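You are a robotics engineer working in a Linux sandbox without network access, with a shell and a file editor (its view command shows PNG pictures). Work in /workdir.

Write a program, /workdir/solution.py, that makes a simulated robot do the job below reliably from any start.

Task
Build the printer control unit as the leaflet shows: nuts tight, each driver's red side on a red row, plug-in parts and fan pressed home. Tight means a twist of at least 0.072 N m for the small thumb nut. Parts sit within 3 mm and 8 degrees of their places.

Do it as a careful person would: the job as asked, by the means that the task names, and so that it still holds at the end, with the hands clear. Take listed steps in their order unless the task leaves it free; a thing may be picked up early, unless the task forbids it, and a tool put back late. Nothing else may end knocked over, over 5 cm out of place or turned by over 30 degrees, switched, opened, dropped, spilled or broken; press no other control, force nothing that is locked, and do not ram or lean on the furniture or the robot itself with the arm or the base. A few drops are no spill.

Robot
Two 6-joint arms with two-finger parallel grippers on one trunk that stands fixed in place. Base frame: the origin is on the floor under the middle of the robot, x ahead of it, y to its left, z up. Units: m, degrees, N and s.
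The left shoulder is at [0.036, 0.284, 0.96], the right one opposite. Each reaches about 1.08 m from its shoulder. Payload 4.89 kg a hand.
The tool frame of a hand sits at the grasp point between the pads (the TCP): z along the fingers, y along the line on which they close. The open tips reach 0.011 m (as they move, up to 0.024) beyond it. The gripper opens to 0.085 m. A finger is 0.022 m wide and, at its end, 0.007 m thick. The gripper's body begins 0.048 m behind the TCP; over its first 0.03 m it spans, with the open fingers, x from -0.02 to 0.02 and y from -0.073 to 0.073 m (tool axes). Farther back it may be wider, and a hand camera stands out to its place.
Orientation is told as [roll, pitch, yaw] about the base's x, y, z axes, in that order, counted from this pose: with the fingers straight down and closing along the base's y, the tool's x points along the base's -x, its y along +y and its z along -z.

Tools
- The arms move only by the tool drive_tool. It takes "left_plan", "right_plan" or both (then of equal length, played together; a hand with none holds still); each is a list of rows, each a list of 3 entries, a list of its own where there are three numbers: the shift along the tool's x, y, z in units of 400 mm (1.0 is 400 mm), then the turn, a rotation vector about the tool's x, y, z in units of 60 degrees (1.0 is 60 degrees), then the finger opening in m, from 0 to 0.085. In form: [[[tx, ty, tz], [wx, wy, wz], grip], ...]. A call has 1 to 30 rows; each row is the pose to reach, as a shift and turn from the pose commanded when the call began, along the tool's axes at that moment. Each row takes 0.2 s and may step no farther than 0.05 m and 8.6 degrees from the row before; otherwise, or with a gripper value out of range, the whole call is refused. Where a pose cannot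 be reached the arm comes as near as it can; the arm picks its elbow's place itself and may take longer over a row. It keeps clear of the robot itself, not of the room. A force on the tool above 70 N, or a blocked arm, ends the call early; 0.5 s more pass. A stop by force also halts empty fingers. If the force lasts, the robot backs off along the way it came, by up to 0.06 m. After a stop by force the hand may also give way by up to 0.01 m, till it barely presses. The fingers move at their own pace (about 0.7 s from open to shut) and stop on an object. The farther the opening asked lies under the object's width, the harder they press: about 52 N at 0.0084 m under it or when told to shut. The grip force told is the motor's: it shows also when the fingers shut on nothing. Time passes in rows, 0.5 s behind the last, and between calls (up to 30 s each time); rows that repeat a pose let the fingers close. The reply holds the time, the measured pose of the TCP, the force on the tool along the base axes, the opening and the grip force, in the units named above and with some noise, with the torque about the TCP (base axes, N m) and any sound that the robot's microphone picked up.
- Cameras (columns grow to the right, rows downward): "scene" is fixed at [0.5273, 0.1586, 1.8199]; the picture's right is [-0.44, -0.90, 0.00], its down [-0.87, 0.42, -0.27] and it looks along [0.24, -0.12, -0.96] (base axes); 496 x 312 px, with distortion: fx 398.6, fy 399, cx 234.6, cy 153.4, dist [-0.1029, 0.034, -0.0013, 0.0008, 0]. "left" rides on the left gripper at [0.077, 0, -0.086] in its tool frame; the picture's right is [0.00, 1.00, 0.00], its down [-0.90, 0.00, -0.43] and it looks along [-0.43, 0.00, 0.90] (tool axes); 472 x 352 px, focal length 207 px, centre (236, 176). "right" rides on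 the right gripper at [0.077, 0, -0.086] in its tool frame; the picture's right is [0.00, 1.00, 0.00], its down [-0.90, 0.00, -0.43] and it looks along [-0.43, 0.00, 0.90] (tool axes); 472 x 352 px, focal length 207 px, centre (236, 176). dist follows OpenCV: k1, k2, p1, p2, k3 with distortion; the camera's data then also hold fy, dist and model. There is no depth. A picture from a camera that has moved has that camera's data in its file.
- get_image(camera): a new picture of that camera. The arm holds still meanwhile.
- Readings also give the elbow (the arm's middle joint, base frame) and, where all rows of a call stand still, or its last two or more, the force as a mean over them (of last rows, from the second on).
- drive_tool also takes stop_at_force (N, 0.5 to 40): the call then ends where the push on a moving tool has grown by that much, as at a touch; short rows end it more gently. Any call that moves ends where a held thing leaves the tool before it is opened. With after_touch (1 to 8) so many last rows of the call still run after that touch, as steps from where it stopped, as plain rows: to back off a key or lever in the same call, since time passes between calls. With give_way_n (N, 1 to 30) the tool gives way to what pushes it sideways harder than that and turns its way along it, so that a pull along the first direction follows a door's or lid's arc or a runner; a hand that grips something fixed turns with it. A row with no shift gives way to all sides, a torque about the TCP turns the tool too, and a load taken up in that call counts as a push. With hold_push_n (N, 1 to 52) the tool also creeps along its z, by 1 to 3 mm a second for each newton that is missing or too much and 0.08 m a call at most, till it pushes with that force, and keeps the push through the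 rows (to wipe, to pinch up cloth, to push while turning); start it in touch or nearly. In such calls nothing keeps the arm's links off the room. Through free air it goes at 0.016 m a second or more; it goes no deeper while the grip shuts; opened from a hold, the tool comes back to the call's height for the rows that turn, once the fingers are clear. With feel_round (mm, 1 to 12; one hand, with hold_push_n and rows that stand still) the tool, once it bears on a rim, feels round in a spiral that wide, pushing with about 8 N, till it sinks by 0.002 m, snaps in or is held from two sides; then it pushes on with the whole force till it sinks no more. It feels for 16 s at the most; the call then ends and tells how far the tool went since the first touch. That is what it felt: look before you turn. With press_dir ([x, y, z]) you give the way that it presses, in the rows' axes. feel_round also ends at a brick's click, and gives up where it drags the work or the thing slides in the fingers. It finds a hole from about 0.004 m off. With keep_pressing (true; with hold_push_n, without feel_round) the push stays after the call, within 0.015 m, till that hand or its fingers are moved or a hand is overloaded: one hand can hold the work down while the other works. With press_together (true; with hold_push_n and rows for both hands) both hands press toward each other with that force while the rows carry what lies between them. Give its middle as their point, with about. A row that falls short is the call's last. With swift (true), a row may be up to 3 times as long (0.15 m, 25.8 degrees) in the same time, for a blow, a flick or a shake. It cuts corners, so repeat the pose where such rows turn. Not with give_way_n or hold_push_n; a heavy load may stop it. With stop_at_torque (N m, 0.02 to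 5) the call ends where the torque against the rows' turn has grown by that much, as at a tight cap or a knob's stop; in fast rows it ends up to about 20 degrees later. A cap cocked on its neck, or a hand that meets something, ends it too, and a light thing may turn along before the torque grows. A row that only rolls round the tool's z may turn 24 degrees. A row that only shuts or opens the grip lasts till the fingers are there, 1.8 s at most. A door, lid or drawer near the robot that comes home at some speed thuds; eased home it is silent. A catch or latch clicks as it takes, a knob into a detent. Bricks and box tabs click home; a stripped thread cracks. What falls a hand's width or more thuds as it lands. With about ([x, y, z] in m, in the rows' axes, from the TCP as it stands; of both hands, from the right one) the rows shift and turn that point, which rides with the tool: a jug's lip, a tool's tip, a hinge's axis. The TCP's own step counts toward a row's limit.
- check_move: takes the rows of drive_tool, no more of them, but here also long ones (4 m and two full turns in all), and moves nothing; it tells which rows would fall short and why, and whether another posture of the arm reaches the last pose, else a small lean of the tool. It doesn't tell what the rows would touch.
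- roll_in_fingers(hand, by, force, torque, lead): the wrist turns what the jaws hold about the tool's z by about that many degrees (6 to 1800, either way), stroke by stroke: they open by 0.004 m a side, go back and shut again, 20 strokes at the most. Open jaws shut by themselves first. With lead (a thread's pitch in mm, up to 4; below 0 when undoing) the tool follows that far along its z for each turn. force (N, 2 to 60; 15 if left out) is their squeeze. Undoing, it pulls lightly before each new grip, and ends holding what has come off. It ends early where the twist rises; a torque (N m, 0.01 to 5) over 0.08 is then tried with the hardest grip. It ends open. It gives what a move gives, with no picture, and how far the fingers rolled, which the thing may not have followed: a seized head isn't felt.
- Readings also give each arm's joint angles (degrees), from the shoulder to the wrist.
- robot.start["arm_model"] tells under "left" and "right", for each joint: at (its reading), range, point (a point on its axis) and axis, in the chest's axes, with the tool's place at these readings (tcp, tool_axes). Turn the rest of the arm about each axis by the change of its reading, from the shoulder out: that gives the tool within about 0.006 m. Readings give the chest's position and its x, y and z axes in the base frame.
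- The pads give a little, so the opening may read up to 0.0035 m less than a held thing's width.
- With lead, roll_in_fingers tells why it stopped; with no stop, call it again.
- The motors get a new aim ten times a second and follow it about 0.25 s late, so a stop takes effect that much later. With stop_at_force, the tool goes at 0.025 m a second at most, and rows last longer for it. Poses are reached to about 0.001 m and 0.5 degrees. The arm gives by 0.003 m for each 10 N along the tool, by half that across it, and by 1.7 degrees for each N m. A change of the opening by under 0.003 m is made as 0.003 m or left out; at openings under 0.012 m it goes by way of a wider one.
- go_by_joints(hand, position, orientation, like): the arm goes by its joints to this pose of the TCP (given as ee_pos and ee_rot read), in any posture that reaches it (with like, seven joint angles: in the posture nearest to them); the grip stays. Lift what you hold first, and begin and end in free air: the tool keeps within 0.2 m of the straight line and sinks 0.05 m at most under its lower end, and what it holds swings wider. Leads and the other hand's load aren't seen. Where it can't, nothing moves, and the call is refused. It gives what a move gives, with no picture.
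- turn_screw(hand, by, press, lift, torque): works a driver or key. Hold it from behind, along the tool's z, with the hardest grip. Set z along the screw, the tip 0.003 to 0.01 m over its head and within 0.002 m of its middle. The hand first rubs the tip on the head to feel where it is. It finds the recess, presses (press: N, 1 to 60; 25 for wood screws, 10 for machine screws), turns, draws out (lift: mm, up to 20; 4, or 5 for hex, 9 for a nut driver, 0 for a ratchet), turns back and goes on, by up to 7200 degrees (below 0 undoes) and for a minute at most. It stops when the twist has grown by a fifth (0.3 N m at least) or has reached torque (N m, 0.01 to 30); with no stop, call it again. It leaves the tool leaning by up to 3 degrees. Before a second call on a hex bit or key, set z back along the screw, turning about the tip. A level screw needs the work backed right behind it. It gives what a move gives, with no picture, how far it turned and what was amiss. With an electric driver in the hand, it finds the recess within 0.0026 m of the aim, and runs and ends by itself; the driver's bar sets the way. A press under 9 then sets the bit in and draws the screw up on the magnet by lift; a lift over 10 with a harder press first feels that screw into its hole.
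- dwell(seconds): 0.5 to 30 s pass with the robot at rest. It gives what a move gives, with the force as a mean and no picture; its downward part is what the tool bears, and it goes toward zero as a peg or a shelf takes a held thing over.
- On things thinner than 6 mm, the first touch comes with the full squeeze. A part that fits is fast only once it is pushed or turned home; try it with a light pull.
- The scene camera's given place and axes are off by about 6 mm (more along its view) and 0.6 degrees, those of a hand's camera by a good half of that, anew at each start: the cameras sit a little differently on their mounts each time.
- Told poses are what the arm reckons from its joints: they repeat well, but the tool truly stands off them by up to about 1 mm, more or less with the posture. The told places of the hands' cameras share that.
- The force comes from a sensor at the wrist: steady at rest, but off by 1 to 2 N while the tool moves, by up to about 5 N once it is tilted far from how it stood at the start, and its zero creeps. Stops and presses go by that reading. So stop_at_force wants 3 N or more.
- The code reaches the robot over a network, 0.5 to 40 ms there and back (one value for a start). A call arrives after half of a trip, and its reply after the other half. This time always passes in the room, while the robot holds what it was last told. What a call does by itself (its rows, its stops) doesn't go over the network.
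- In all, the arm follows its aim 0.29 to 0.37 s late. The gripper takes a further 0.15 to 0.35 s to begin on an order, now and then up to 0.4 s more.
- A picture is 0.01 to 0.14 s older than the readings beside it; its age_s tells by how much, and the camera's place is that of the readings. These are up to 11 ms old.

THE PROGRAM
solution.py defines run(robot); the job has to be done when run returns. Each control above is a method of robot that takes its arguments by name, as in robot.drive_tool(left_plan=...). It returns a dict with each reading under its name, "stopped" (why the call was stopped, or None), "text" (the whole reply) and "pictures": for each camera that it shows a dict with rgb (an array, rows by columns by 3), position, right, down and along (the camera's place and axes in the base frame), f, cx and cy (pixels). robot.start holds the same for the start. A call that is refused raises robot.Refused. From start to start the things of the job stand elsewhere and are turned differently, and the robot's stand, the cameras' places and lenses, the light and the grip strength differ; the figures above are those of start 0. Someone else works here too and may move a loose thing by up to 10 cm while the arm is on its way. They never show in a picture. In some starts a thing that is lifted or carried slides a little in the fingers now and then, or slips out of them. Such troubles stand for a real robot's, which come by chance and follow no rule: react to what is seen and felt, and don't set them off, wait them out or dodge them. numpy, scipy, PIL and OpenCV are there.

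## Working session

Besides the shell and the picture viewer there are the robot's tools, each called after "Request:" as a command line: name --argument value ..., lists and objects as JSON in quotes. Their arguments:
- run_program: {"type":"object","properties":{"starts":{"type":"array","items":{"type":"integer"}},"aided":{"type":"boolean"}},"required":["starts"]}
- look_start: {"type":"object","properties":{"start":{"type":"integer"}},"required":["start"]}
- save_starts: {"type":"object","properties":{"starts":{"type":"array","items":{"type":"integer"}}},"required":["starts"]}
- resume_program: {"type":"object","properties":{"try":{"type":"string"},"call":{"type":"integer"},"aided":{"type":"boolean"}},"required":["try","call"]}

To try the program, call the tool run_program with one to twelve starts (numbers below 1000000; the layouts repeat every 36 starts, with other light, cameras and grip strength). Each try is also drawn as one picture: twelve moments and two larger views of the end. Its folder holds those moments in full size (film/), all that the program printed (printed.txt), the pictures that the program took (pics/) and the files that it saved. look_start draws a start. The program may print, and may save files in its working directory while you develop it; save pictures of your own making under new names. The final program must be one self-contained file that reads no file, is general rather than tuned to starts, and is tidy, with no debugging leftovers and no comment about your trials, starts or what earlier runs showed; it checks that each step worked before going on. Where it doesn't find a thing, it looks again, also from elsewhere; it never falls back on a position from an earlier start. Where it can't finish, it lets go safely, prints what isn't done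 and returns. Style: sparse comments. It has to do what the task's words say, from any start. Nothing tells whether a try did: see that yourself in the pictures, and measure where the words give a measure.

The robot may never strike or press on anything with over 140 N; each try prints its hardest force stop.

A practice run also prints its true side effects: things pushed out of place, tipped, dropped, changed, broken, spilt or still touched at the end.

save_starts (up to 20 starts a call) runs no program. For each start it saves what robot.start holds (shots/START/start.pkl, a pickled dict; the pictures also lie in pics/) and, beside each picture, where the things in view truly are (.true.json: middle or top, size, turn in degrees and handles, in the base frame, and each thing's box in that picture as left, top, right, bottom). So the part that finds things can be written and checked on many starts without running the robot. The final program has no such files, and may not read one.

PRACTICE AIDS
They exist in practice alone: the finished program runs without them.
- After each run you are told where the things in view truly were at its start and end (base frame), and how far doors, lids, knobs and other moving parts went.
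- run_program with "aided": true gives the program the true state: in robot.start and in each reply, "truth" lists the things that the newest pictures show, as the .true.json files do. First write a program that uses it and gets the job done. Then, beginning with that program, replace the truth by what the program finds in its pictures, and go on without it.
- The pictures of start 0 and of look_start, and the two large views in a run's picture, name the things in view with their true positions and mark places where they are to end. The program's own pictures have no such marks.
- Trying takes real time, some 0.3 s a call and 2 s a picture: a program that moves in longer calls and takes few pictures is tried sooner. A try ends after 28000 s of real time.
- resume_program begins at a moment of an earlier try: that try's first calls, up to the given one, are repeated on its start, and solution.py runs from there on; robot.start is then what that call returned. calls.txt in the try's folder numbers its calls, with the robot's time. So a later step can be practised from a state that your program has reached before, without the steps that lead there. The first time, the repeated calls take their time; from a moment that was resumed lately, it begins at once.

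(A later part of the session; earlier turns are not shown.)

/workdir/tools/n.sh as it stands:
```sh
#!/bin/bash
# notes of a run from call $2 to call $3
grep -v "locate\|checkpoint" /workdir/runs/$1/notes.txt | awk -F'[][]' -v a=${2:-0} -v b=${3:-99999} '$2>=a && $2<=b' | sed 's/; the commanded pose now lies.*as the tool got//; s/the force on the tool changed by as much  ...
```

Request:
run_program --starts '[18,1,12,9]' --aided true

```text
start 18: the program ran to its end; ended at 1102 s after 295 calls; force stops 0; side effects: none; picture: runs/021_start18/film.png
truly, at the start (base frame, m): power supply middle [0.743, -0.055, 0.758], turned -106.0 degrees; printer mainboard middle [0.893, -0.343, 0.747], turned -97.0 degrees; nylon standoff middle [0.942, 0.162, 0.736], turned -53.0 degrees; nylon standoff middle [0.75, 0.285, 0.736], turned 100.0 degrees; nylon standoff middle [0.89, -0.006, 0.736], turned 86.0 degrees; nylon standoff middle [0.725, 0.246, 0.736], turned -172.0 degrees; small thumb nut middle [0.934, -0.073, 0.736], turned -65.0 degrees; small thumb nut middle [0.953, -0.117, 0.736], turned 126.0 degrees; small thumb nut middle [0.914, -0.115, 0.736], turned -150.0 degrees; small thumb nut middle [0.731, -0.43, 0.736], turned 32.0 degrees; stepper driver middle [0.751, 0.129, 0.737], turned -34.0 degrees; stepper driver middle [0.763, 0.229, 0.737], turned -129.0 degrees; stepper driver middle [0.719, 0.177, 0.737], turned 152.0 degrees; stepper driver middle [0.718, 0.357, 0.737], turned -162.0 degrees; red fuse middle [0.846, 0.156, 0.747], turned 2.0 degrees; blue fuse middle [0.956, 0.014, 0.732], turned -53.0 degrees
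truly, at the end (base frame, m): power supply middle [0.706, -0.056, 0.758], turned -85.0 degrees; printer mainboard middle [0.893, -0.343, 0.747], turned -97.0 degrees; nylon standoff middle [0.937, 0.166, 0.736], turned -59.0 degrees; nylon standoff middle [0.75, 0.285, 0.736], turned 100.0 degrees; nylon standoff middle [0.891, -0.009, 0.736], turned 84.0 degrees; nylon standoff middle [0.725, 0.246, 0.736], turned -172.0 degrees; small thumb nut middle [0.934, -0.073, 0.736], turned -65.0 degrees; small thumb nut middle [0.953, -0.117, 0.736], turned 126.0 degrees; small thumb nut middle [0.914, -0.115, 0.736], turned -150.0 degrees; small thumb nut middle [0.731, -0.43, 0.736], turned 32.0 degrees; stepper driver middle [0.751, 0.129, 0.737], turned -34.0 degrees; stepper driver middle [0.763, 0.229, 0.737], turned -129.0 degrees; stepper driver middle [0.719, 0.177, 0.737], turned 152.0 degrees; stepper driver middle [0.718, 0.357, 0.737], turned -162.0 degrees; red fuse middle [0.807, 0.078, 0.748], turned -26.0 degrees; blue fuse middle [0.975, -0.011, 0.732], turned -83.0 degrees
red fuse None

start 1: the program ran to its end; ended at 80 s after 46 calls; force stops 0; side effects: none; picture: runs/021_start1/film.png
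truly, at the start (base frame, m): power supply middle [0.87, -0.027, 0.758], turned -98.0 degrees; printer mainboard middle [0.863, -0.295, 0.747], turned -67.0 degrees; nylon standoff middle [0.681, -0.061, 0.736], turned -107.0 degrees; nylon standoff middle [0.711, 0.01, 0.736], turned 8.0 degrees; nylon standoff middle [0.721, 0.224, 0.736], turned 18.0 degrees; nylon standoff middle [0.657, 0.155, 0.736], turned -51.0 degrees; small thumb nut middle [0.691, -0.346, 0.736], turned -62.0 degrees; small thumb nut middle [0.757, -0.238, 0.736], turned 5.0 degrees; small thumb nut middle [0.738, -0.338, 0.736], turned 62.0 degrees; small thumb nut middle [0.701, 0.044, 0.736], turned -78.0 degrees; stepper driver middle [0.762, 0.128, 0.737], turned -14.0 degrees; stepper driver middle [0.728, 0.182, 0.737], turned -62.0 degrees; stepper driver middle [0.733, 0.311, 0.737], turned 32.0 degrees; stepper driver middle [0.788, 0.388, 0.737], turned 11.0 degrees; red fuse middle [0.963, 0.315, 0.732], turned 42.0 degrees; blue fuse middle [0.804, 0.228, 0.732], turned 11.0 degrees
truly, at the end (base frame, m): power supply middle [0.87, -0.027, 0.758], turned -98.0 degrees; printer mainboard middle [0.863, -0.295, 0.747], turned -67.0 degrees; nylon standoff middle [0.657, 0.155, 0.736], turned -51.0 degrees; small thumb nut middle [0.691, -0.346, 0.736], turned -62.0 degrees; small thumb nut middle [0.757, -0.238, 0.736], turned 5.0 degrees; small thumb nut middle [0.738, -0.338, 0.736], turned 62.0 degrees; small thumb nut middle [0.701, 0.044, 0.736], turned -78.0 degrees; stepper driver middle [0.762, 0.128, 0.737], turned -14.0 degrees; stepper driver middle [0.728, 0.182, 0.737], turned -62.0 degrees; stepper driver middle [0.733, 0.311, 0.737], turned 32.0 degrees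; stepper driver middle [0.788, 0.388, 0.737], turned 11.0 degrees; red fuse middle [0.84, 0.434, 0.732], turned -27.0 degrees; blue fuse middle [0.804, 0.228, 0.732], turned 11.0 degrees; yellow relay middle [0.756, 0.019, 0.737], turned -113.0 degrees; green terminal plug middle [0.938, 0.252, 0.736], turned 25.0 degrees; green terminal plug middle [0.89, 0.402, 0.736], turned -37.0 degrees
red fuse None

start 12: the program ran to its end; ended at 140 s after 72 calls; force stops 0; side effects: none; picture: runs/021_start12/film.png
truly, at the start (base frame, m): power supply middle [0.911, 0.069, 0.758], turned -92.0 degrees; printer mainboard middle [0.935, -0.19, 0.747], turned -63.0 degrees; nylon standoff middle [0.805, 0.276, 0.736], turned 161.0 degrees; nylon standoff middle [0.991, 0.43, 0.736], turned -20.0 degrees; nylon standoff middle [0.763, 0.348, 0.736], turned -133.0 degrees; nylon standoff middle [0.768, 0.435, 0.736], turned 102.0 degrees; small thumb nut middle [0.725, 0.162, 0.736], turned 3.0 degrees; small thumb nut middle [0.796, 0.16, 0.736], turned -175.0 degrees; small thumb nut middle [0.791, -0.14, 0.736], turned -61.0 degrees; stepper driver middle [0.936, 0.227, 0.737], turned 67.0 degrees; stepper driver middle [0.785, 0.219, 0.737], turned 13.0 degrees; stepper driver middle [0.826, 0.328, 0.737], turned 92.0 degrees; stepper driver middle [0.784, 0.475, 0.737], turned 4.0 degrees; red fuse middle [0.805, 0.432, 0.732], turned 142.0 degrees; blue fuse middle [0.914, 0.303, 0.737], turned 81.0 degrees; yellow relay middle [0.771, 0.118, 0.737], turned 75.0 degrees
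truly, at the end (base frame, m): power supply middle [0.911, 0.069, 0.758], turned -92.0 degrees; printer mainboard middle [0.935, -0.19, 0.747], turned -63.0 degrees; nylon standoff middle [0.805, 0.276, 0.736], turned 161.0 degrees; nylon standoff middle [0.991, 0.43, 0.736], turned -20.0 degrees; nylon standoff middle [0.763, 0.348, 0.736], turned -133.0 degrees; nylon standoff middle [0.716, 0.467, 0.736], turned 102.0 degrees; small thumb nut middle [0.725, 0.162, 0.736], turned 3.0 degrees; small thumb nut middle [0.796, 0.16, 0.736], turned -175.0 degrees; small thumb nut middle [0.791, -0.14, 0.736], turned -61.0 degrees; stepper driver middle [0.939, 0.225, 0.737], turned 72.0 degrees; stepper driver middle [0.785, 0.219, 0.737], turned 13.0 degrees; stepper driver middle [0.826, 0.328, 0.737], turned 92.0 degrees; stepper driver middle [0.784, 0.475, 0.737], turned 4.0 degrees; red fuse middle [0.795, 0.429, 0.732], turned 140.0 degrees; blue fuse middle [0.85, 0.49, 0.732], turned -57.0 degrees; yellow relay middle [0.771, 0.118, 0.737], turned 75.0 degrees
blue fuse None

start 9: the program ran to its end; ended at 96 s after 53 calls; force stops 0; side effects: none; picture: runs/021_start9/film.png
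truly, at the start (base frame, m): power supply middle [0.889, 0.02, 0.758], turned -87.0 degrees; printer mainboard middle [0.89, -0.2, 0.747], turned -90.0 degrees; nylon standoff middle [0.661, 0.129, 0.736], turned -66.0 degrees; nylon standoff middle [0.75, 0.162, 0.736], turned 114.0 degrees; nylon standoff middle [0.689, 0.2, 0.736], turned 100.0 degrees; nylon standoff middle [0.787, 0.428, 0.736], turned -132.0 degrees; small thumb nut middle [0.669, -0.191, 0.736], turned -122.0 degrees; small thumb nut middle [0.951, -0.258, 0.736], turned 9.0 degrees; small thumb nut middle [0.815, -0.185, 0.736], turned -102.0 degrees; small thumb nut middle [0.756, -0.13, 0.736], turned -50.0 degrees; stepper driver middle [0.941, 0.251, 0.737], turned -139.0 degrees; stepper driver middle [0.858, 0.478, 0.737], turned -136.0 degrees; stepper driver middle [0.675, 0.317, 0.737], turned 92.0 degrees; stepper driver middle [0.772, 0.114, 0.737], turned -105.0 degrees; red fuse middle [0.863, 0.285, 0.737], turned 74.0 degrees; blue fuse middle [0.872, 0.379, 0.737], turned 9.0 degrees
truly, at the end (base frame, m): power supply middle [0.889, 0.02, 0.758], turned -87.0 degrees; printer mainboard middle [0.89, -0.2, 0.747], turned -90.0 degrees; nylon standoff middle [0.787, 0.428, 0.736], turned -132.0 degrees; small thumb nut middle [0.669, -0.191, 0.736], turned -122.0 degrees; small thumb nut middle [0.951, -0.258, 0.736], turned 9.0 degrees; small thumb nut middle [0.815, -0.185, 0.736], turned -102.0 degrees; small thumb nut middle [0.756, -0.13, 0.736], turned -50.0 degrees; stepper driver middle [0.941, 0.251, 0.737], turned -139.0 degrees; stepper driver middle [0.858, 0.478, 0.737], turned -136.0 degrees; stepper driver middle [0.675, 0.317, 0.737], turned 92.0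 degrees; red fuse middle [0.867, 0.285, 0.737], turned 72.0 degrees; blue fuse middle [0.76, 0.358, 0.732], turned -26.0 degrees; yellow relay middle [0.938, 0.344, 0.737], turned -70.0 degrees; green terminal plug middle [0.919, 0.424, 0.736], turned 96.0 degrees; grey parts caddy middle [0.848, 0.291, 0.737], turned -104.0 degrees; black crank handle middle [0.73, 0.6, 0.743], turned -90.0 degrees
blue fuse None
```

```bash
cd /workdir; tools/n.sh 021_start18 0 400 160 | head -70; echo; tools/n.sh 021_start1 | tail -12;  echo; tools/n.sh 021_start12 | tail -14
```

```text
[31] descent red fuse set lowest False touched False early -0.3 [-0.2  0.2  0.6]
[32] grip width 5.1 of 5.2
[32] brace [[-0.635  -0.7332  0.2431  0.83  ]
[37] lifted None [  2.   -7.5 -18. ] 5.6
[50] draw out blue fuse True [-3.6757  0.5015 19.7205] [-30.  -0.  -0.] [ 0.2008 -0.0538 -0.9781]
[62] draw out blue fuse True [0.3095 0.227  3.4322] [-30.  -0.  -0.] [ 0.2008 -0.0538 -0.9781]
[74] draw out blue fuse True [-1.7458  0.8841  4.9374] [-30.  -0.  -0.] [ 0.4067  0.     -0.9135]
[86] draw out blue fuse True [-2.6556  0.1577  4.8497] [-30.  -0.  -0.] [ 0.4067  0.     -0.9135]
[98] draw out blue fuse True [-2.9835  0.7043  5.0559] [-30.  -0.  -0.] [ 0.4067  0.     -0.9135]
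[108] draw out blue fuse True [-3.515   0.21    5.0272] [-30.  -0.  -0.] [ 0.4067  0.     -0.9135]
[112] SETBACK blue fuse Setback('it could not be made out well enough') pick
[120] draw out blue fuse True [-1.8833  1.3987  5.0588] [-55.  -0.  -0.] [ 0.3522 -0.2034 -0.9135]
[132] draw out blue fuse True [-2.143   0.5752  5.4105] [-77.2741  20.7055  -0.    ] [ 0.4067  0.     -0.9135]
[144] draw out blue fuse True [-2.4087  0.6521  5.7295] [-30.  -0.  -0.] [ 0.4067  0.     -0.9135]
[156] draw out blue fuse True [-3.1798  0.6029  5.2939] [-77.2741  20.7055  -0.    ] [ 0.4067  0.     -0.9135]
[168] draw out blue fuse True [-1.8287  0.9904  4.956 ] [-77.2741  20.7055  -0.    ] [ 0.4067  0.     -0.9135]
[180] draw out blue fuse True [-2.3705  1.0856  5.6187] [-77.2741  20.7055  -0.    ] [ 0.3929 -0.1053 -0.9135]
[184] SETBACK blue fuse Setback('it could not be made out well enough') pick
[196] draw out blue fuse True [-1.9558  0.1284  5.5598] [-77.2741  20.7055  -0.    ] [ 0.3929 -0.1053 -0.9135]
[207] draw out blue fuse True [-3.1972 -0.9624  3.34  ] [-77.2741 -20.7055  -0.    ] [ 0.3929  0.1053 -0.9135]
[218] draw out blue fuse True [-2.567   0.4871  5.4102] [-77.2741  20.7055  -0.    ] [ 0.3929 -0.1053 -0.9135]
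[229] draw out blue fuse True [-1.2445 -0.812   4.0414] [-77.2741 -20.7055  -0.    ] [ 0.3929  0.1053 -0.9135]
[241] draw out blue fuse True [-2.1434 -0.6082  3.7635] [-77.2741 -20.7055  -0.    ] [ 0.3929  0.1053 -0.9135]
[249] SETBACK blue fuse Setback('it could not be made out well enough') pick
[254] draw out blue fuse True [-0.9257 -0.8983  3.7387] [-77.2741 -20.7055  -0.    ] [ 0.3929  0.1053 -0.9135]
[266] draw out blue fuse True [-1.3766 -0.4128  3.8813] [-77.2741 -20.7055  -0.    ] [ 0.3929  0.1053 -0.9135]
[278] draw out blue fuse True [-1.3393 -0.6414  3.6066] [-77.2741 -20.7055  -0.    ] [ 0.3929  0.1053 -0.9135]
[295] SETBACK blue fuse Setback('there is no way to take hold of it') pick
[295] memory MB 342 cpu 231

[30] draw out red fuse True [-0.1423 -0.1026  2.3238] [-30.  -0.  -0.] [ 0.2079  0.     -0.9781]
[39] descent red fuse move lowest False touched False early 0.1 [-0.2  0.5  0.8]
[40] grip width 19.2 of 19.3
[46] memory MB 251 cpu 14

[31] draw out blue fuse True [ 0.185  -0.1058 -0.1068] [ -0. -80.  -0.] [ 0.  0. -1.]
[40] descent blue fuse move lowest True touched True early -1.7 [-0.1  0.4  0.8]
[42] grip width 16.3 of 19.2
[44]    | stopped in row 15: the held thing left the tool 
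[44] SETBACK blue fuse Setback('the left arm did not arrive: stopped in row 15: the held thing left the tool; the commanded pose is now the measured one') travel
[45] lost blue fuse
[52] descent blue fuse move lowest True touched True early -0.6 [-0.4  0.1  1.2]
[54] grip width 0.0 of 18.8
[56] SETBACK blue fuse Setback('the fingers did not get hold of it') take
[64] descent blue fuse move lowest True touched True early -0.7 [-0.1  0.2  0.8]
[66] grip width 17.9 of 19.2
[72] memory MB 275 cpu 22
```

View /workdir/runs/021_start18/film.png

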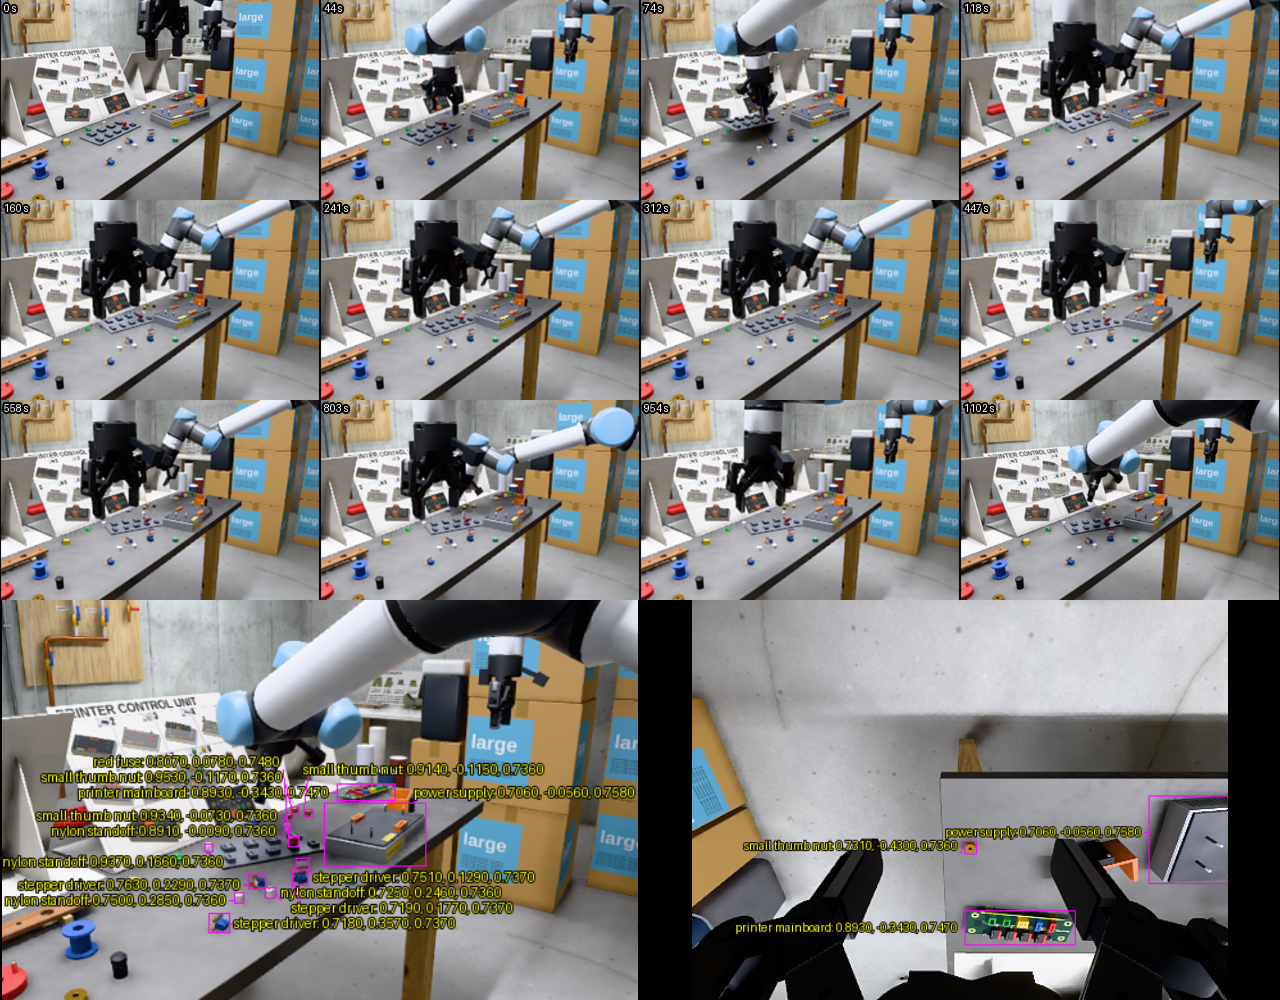

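```bash
cd /workdir && ls && wc -l dev/*.py && cat tools/build.sh && cat dev/p5_arm.py
```

```text
__pycache__
dev
pics
runs
shots
solution.py
start0
tools
v
    39 dev/base0.py
    86 dev/base1.py
     1 dev/cp.py
    67 dev/debug.py
    13 dev/e1.py
    30 dev/e2.py
    37 dev/e3.py
    41 dev/e4.py
    20 dev/e5.py
    61 dev/fitparts.py
    17 dev/g1.py
    17 dev/g2.py
    18 dev/g3.py
    18 dev/g4.py
    15 dev/g5.py
     2 dev/g6.py
    16 dev/g7.py
    79 dev/p1_geo.py
   147 dev/p2_shape.py
   142 dev/p3_models.py
   285 dev/p4_vision.py
   175 dev/p5_arm.py
   394 dev/p6_scene.py
   104 dev/p7_grasps.py
   519 dev/p8_job.py
   388 dev/p9_build.py
  2731 total
#!/bin/bash
cd /workdir; cat dev/p[1-9]_*.py > solution.py; for f in "$@"; do cat dev/$f.py >> solution.py; done; python3 -m py_compile solution.py && wc -l solution.py
# ---------------------------------------------------------------- arms

UPPER_ARM, FOREARM, SIDESTEP, WRIST, HAND = 0.425, 0.392, 0.134, 0.1, 0.242
SHOULDER = np.array([0.06, 0.42, 0.96])
JOINT_LOW = np.array([-165, -90, 13, -60, 14, -171])
JOINT_HIGH = np.array([165, 108, 160, 268, 165, 171])
YIELD, SWAY = 0.5 * MM, 0.17 * MM  # how far the arm gives per newton, along the tool and across it
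MIRROR = {'left': np.ones(3), 'right': np.array([1.0, -1.0, 1.0])}


class Setback(Exception):
    """A step did not go as planned and has to be taken up anew."""


class Missing(Setback):
    """A thing that is needed has to be searched for."""


class Moved(Setback):
    """The supply or the board has to be found anew."""


def joints(hand, T):
    """Joint angles for a tool pose."""
    x, z, p = (T[:3, k] * MIRROR[hand] for k in (0, 2, 3))
    w = p - HAND * z - SHOULDER
    pan = -np.arcsin(min(SIDESTEP / np.hypot(w[0], w[1]), 1)) - np.arctan2(w[1], w[0])
    ahead, side = np.array([np.cos(pan), -np.sin(pan), 0]), np.array([np.sin(pan), np.cos(pan), 0])
    n = unit(np.cross(z, side))
    w = w - WRIST * n
    bend = ((w @ ahead) ** 2 + w[2] ** 2 - UPPER_ARM ** 2 - FOREARM ** 2) / (2 * UPPER_ARM * FOREARM)
    elbow = np.arccos(np.clip(bend, -1, 1))
    lift = np.arctan2(w @ ahead, w[2]) - np.arctan2(FOREARM * np.sin(elbow), UPPER_ARM + FOREARM * bend)
    return np.array([pan, lift, elbow, lift + elbow - np.arctan2(-n[2], n @ ahead), np.arccos(-z @ side),
                     np.arctan2(np.cross(n, x) @ z, -n @ x)]) / DEG


def tool_pose(hand, q):
    pan, lift, elbow, pitch, swing, roll = q * DEG
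    ahead, side = np.array([np.cos(pan), -np.sin(pan), 0]), np.array([np.sin(pan), np.cos(pan), 0])
    n = ahead * np.cos(lift + elbow - pitch) - Z * np.sin(lift + elbow - pitch)
    z = np.cross(side, n) * np.sin(swing) - side * np.cos(swing)
    x = np.cross(z, n) * np.sin(roll) - n * np.cos(roll)
    p = SHOULDER - side * SIDESTEP + n * WRIST + z * HAND
    for length, angle in ((UPPER_ARM, lift), (FOREARM, lift + elbow)):
        p = p + length * (ahead * np.sin(angle) + Z * np.cos(angle))
    x, z, p = (v * MIRROR[hand] for v in (x, z, p))
    return frame(p, axes(np.cross(z, x), z))


def straight(A, B, step=40, turn=7.5):
    """Poses from just after A to B, at most step mm and turn degrees apart."""
    distance, angle = gap(A, B)
    count = max(int(np.ceil(max(distance / step, angle / turn))), 1)
    change = np.concatenate([B[:3, 3] - A[:3, 3], rotvec(B @ inv(A))])
    return [nudged(A, change * k / count) for k in range(1, count + 1)]


class Arm:
    """One arm with its gripper and camera. Openings are in mm."""

    def __init__(self, robot, hand, readings):
        self.robot, self.hand, self.readings = robot, hand, readings
        self.opening = min(self.width, 85)
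        self.mount = CAMERA
        self.held, self.hold, self.span, self.seen, self.shaken, self.snaps = None, None, 0, False, False, 0

    @property
    def pose(self):
        turn = Rotation.from_euler('xyz', self.readings[self.hand + '_ee_rot'], degrees=True)
        return frame(self.readings[self.hand + '_ee_pos'], turn.as_matrix() @ DOWN)

    @property
    def width(self):
        return self.readings[self.hand + '_grip_width'] / MM

    @property
    def force(self):
        return np.array(self.readings[self.hand + '_ft_force'])

    @property
    def gripping(self):
        return self.opening == 0 and self.width > 0.8

    @property
    def fitting(self):
        """Whether the fingers stand as far apart as the faces that they were to close on."""
        return self.gripping and self.span - 3.8 < self.width < self.span + 2.5

    def spans(self, point):
        """Whether the hand can work at a point from straight above."""
        return joints(self.hand, downward(point + Z * 0.03))[2] > JOINT_LOW[2] + 6

    def leeway(self, *poses):
        """How many degrees the joints stay inside their limits at these poses; negative where the wrist hangs low."""
        q = np.array([joints(self.hand, T) for T in poses])
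        wrist = WRIST * np.sin(q @ (0, DEG, DEG, -DEG, 0, 0)) - HAND * np.array([T[2, 2] for T in poses])
        return min((q - JOINT_LOW).min(), (JOINT_HIGH - q).min(), (wrist.min() - 0.125) / MM)

    def call(self, control, **arguments):
        try:
            reply = getattr(self.robot, control)(**arguments)
        except self.robot.Refused as refusal:
            raise Setback(f'{control} was refused: {refusal}')
        self.readings.update(reply)
        self.snaps += 'snap' in str(reply.get('heard'))
        return reply

    def follow(self, path, opening=None, **options):
        """Drives through the poses; returns why the arm stopped early, if it did."""
        self.opening = self.opening if opening is None else float(np.clip(opening, 0, 85))
        while path:
            back, rows = inv(self.pose), []
            for T in path[:30]:
                turn = rotvec(back @ T) / DEG
                if rows and np.linalg.norm(turn) > 160:
                    break
                rows.append([((back @ T)[:3, 3] / 0.4).tolist(), (turn / 60).tolist(), self.opening * MM])
            path = path[len(rows):]
            stopped = self.call('drive_tool', **{self.hand + '_plan': rows}, **options)['stopped']
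            if stopped:
                return stopped
        return None

    def line(self, T, opening=None, step=40, rest=0, **options):
        return self.follow(straight(self.pose, T, step) + [T] * rest, opening, **options)

    def settle(self, T):
        """Goes to a pose nearby as exactly as the arm can."""
        for _ in range(3):
            off = (self.pose[:3, 3] - T[:3, 3]) / MM
            if np.hypot(*off[:2]) < 0.5 and abs(off[2]) < 1 and gap(self.pose, T)[1] < 0.5:
                break
            self.line(T, step=5)

    def ease_off(self, aside=np.zeros(3)):
        """Takes the push off the tool without pulling."""
        for share in (1, 0, 0):
            if self.force[2] > 6:
                self.line(shifted(self.pose, Z * (self.force[2] - 1) * YIELD - aside * share), step=8)

    def feel(self, force, radius):
        self.follow([self.pose] * 3, hold_push_n=force, press_dir=(-self.pose[2, :3]).tolist(), feel_round=radius)
        self.ease_off()

    def press(self, forces):
        """Presses down, harder each time, until it snaps. The arm bends sideways under load, which is made up for."""
        snaps, aside = self.snaps, np.zeros(3)
        for force in forces:
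            if self.snaps == snaps:
                step = self.force * (1, 1, 0) * SWAY
                aside = aside + step
                if force > 52:
                    self.line(shifted(self.pose, step - Z * (force - self.force[2]) * 0.4 * MM), step=2, rest=3)
                else:
                    self.follow([shifted(self.pose, step)] * 8, hold_push_n=force, press_dir=(-self.pose[2, :3]).tolist())
                NOTE('   press', force, self.force, self.snaps - snaps, round(self.pose[2, 3] / MM, 1))
        self.ease_off(aside)

    def caught(self):
        """Whether the held part resists a small move to either side, as it does on a stud or in a socket."""
        forces = []
        for step in (1.4, -2.8, 1.4):
            self.line(self.pose @ frame(Y * step * MM), rest=1)
            forces.append(self.force @ self.pose[:3, 1])
        NOTE('   caught', np.round(forces, 1))
        return forces[1] - forces[0] > 4.5

    def grip(self, opening):
        self.follow([self.pose], opening)

    def look(self):
        return View(self.robot.get_image(camera=self.hand)['pictures'][self.hand], self)
```

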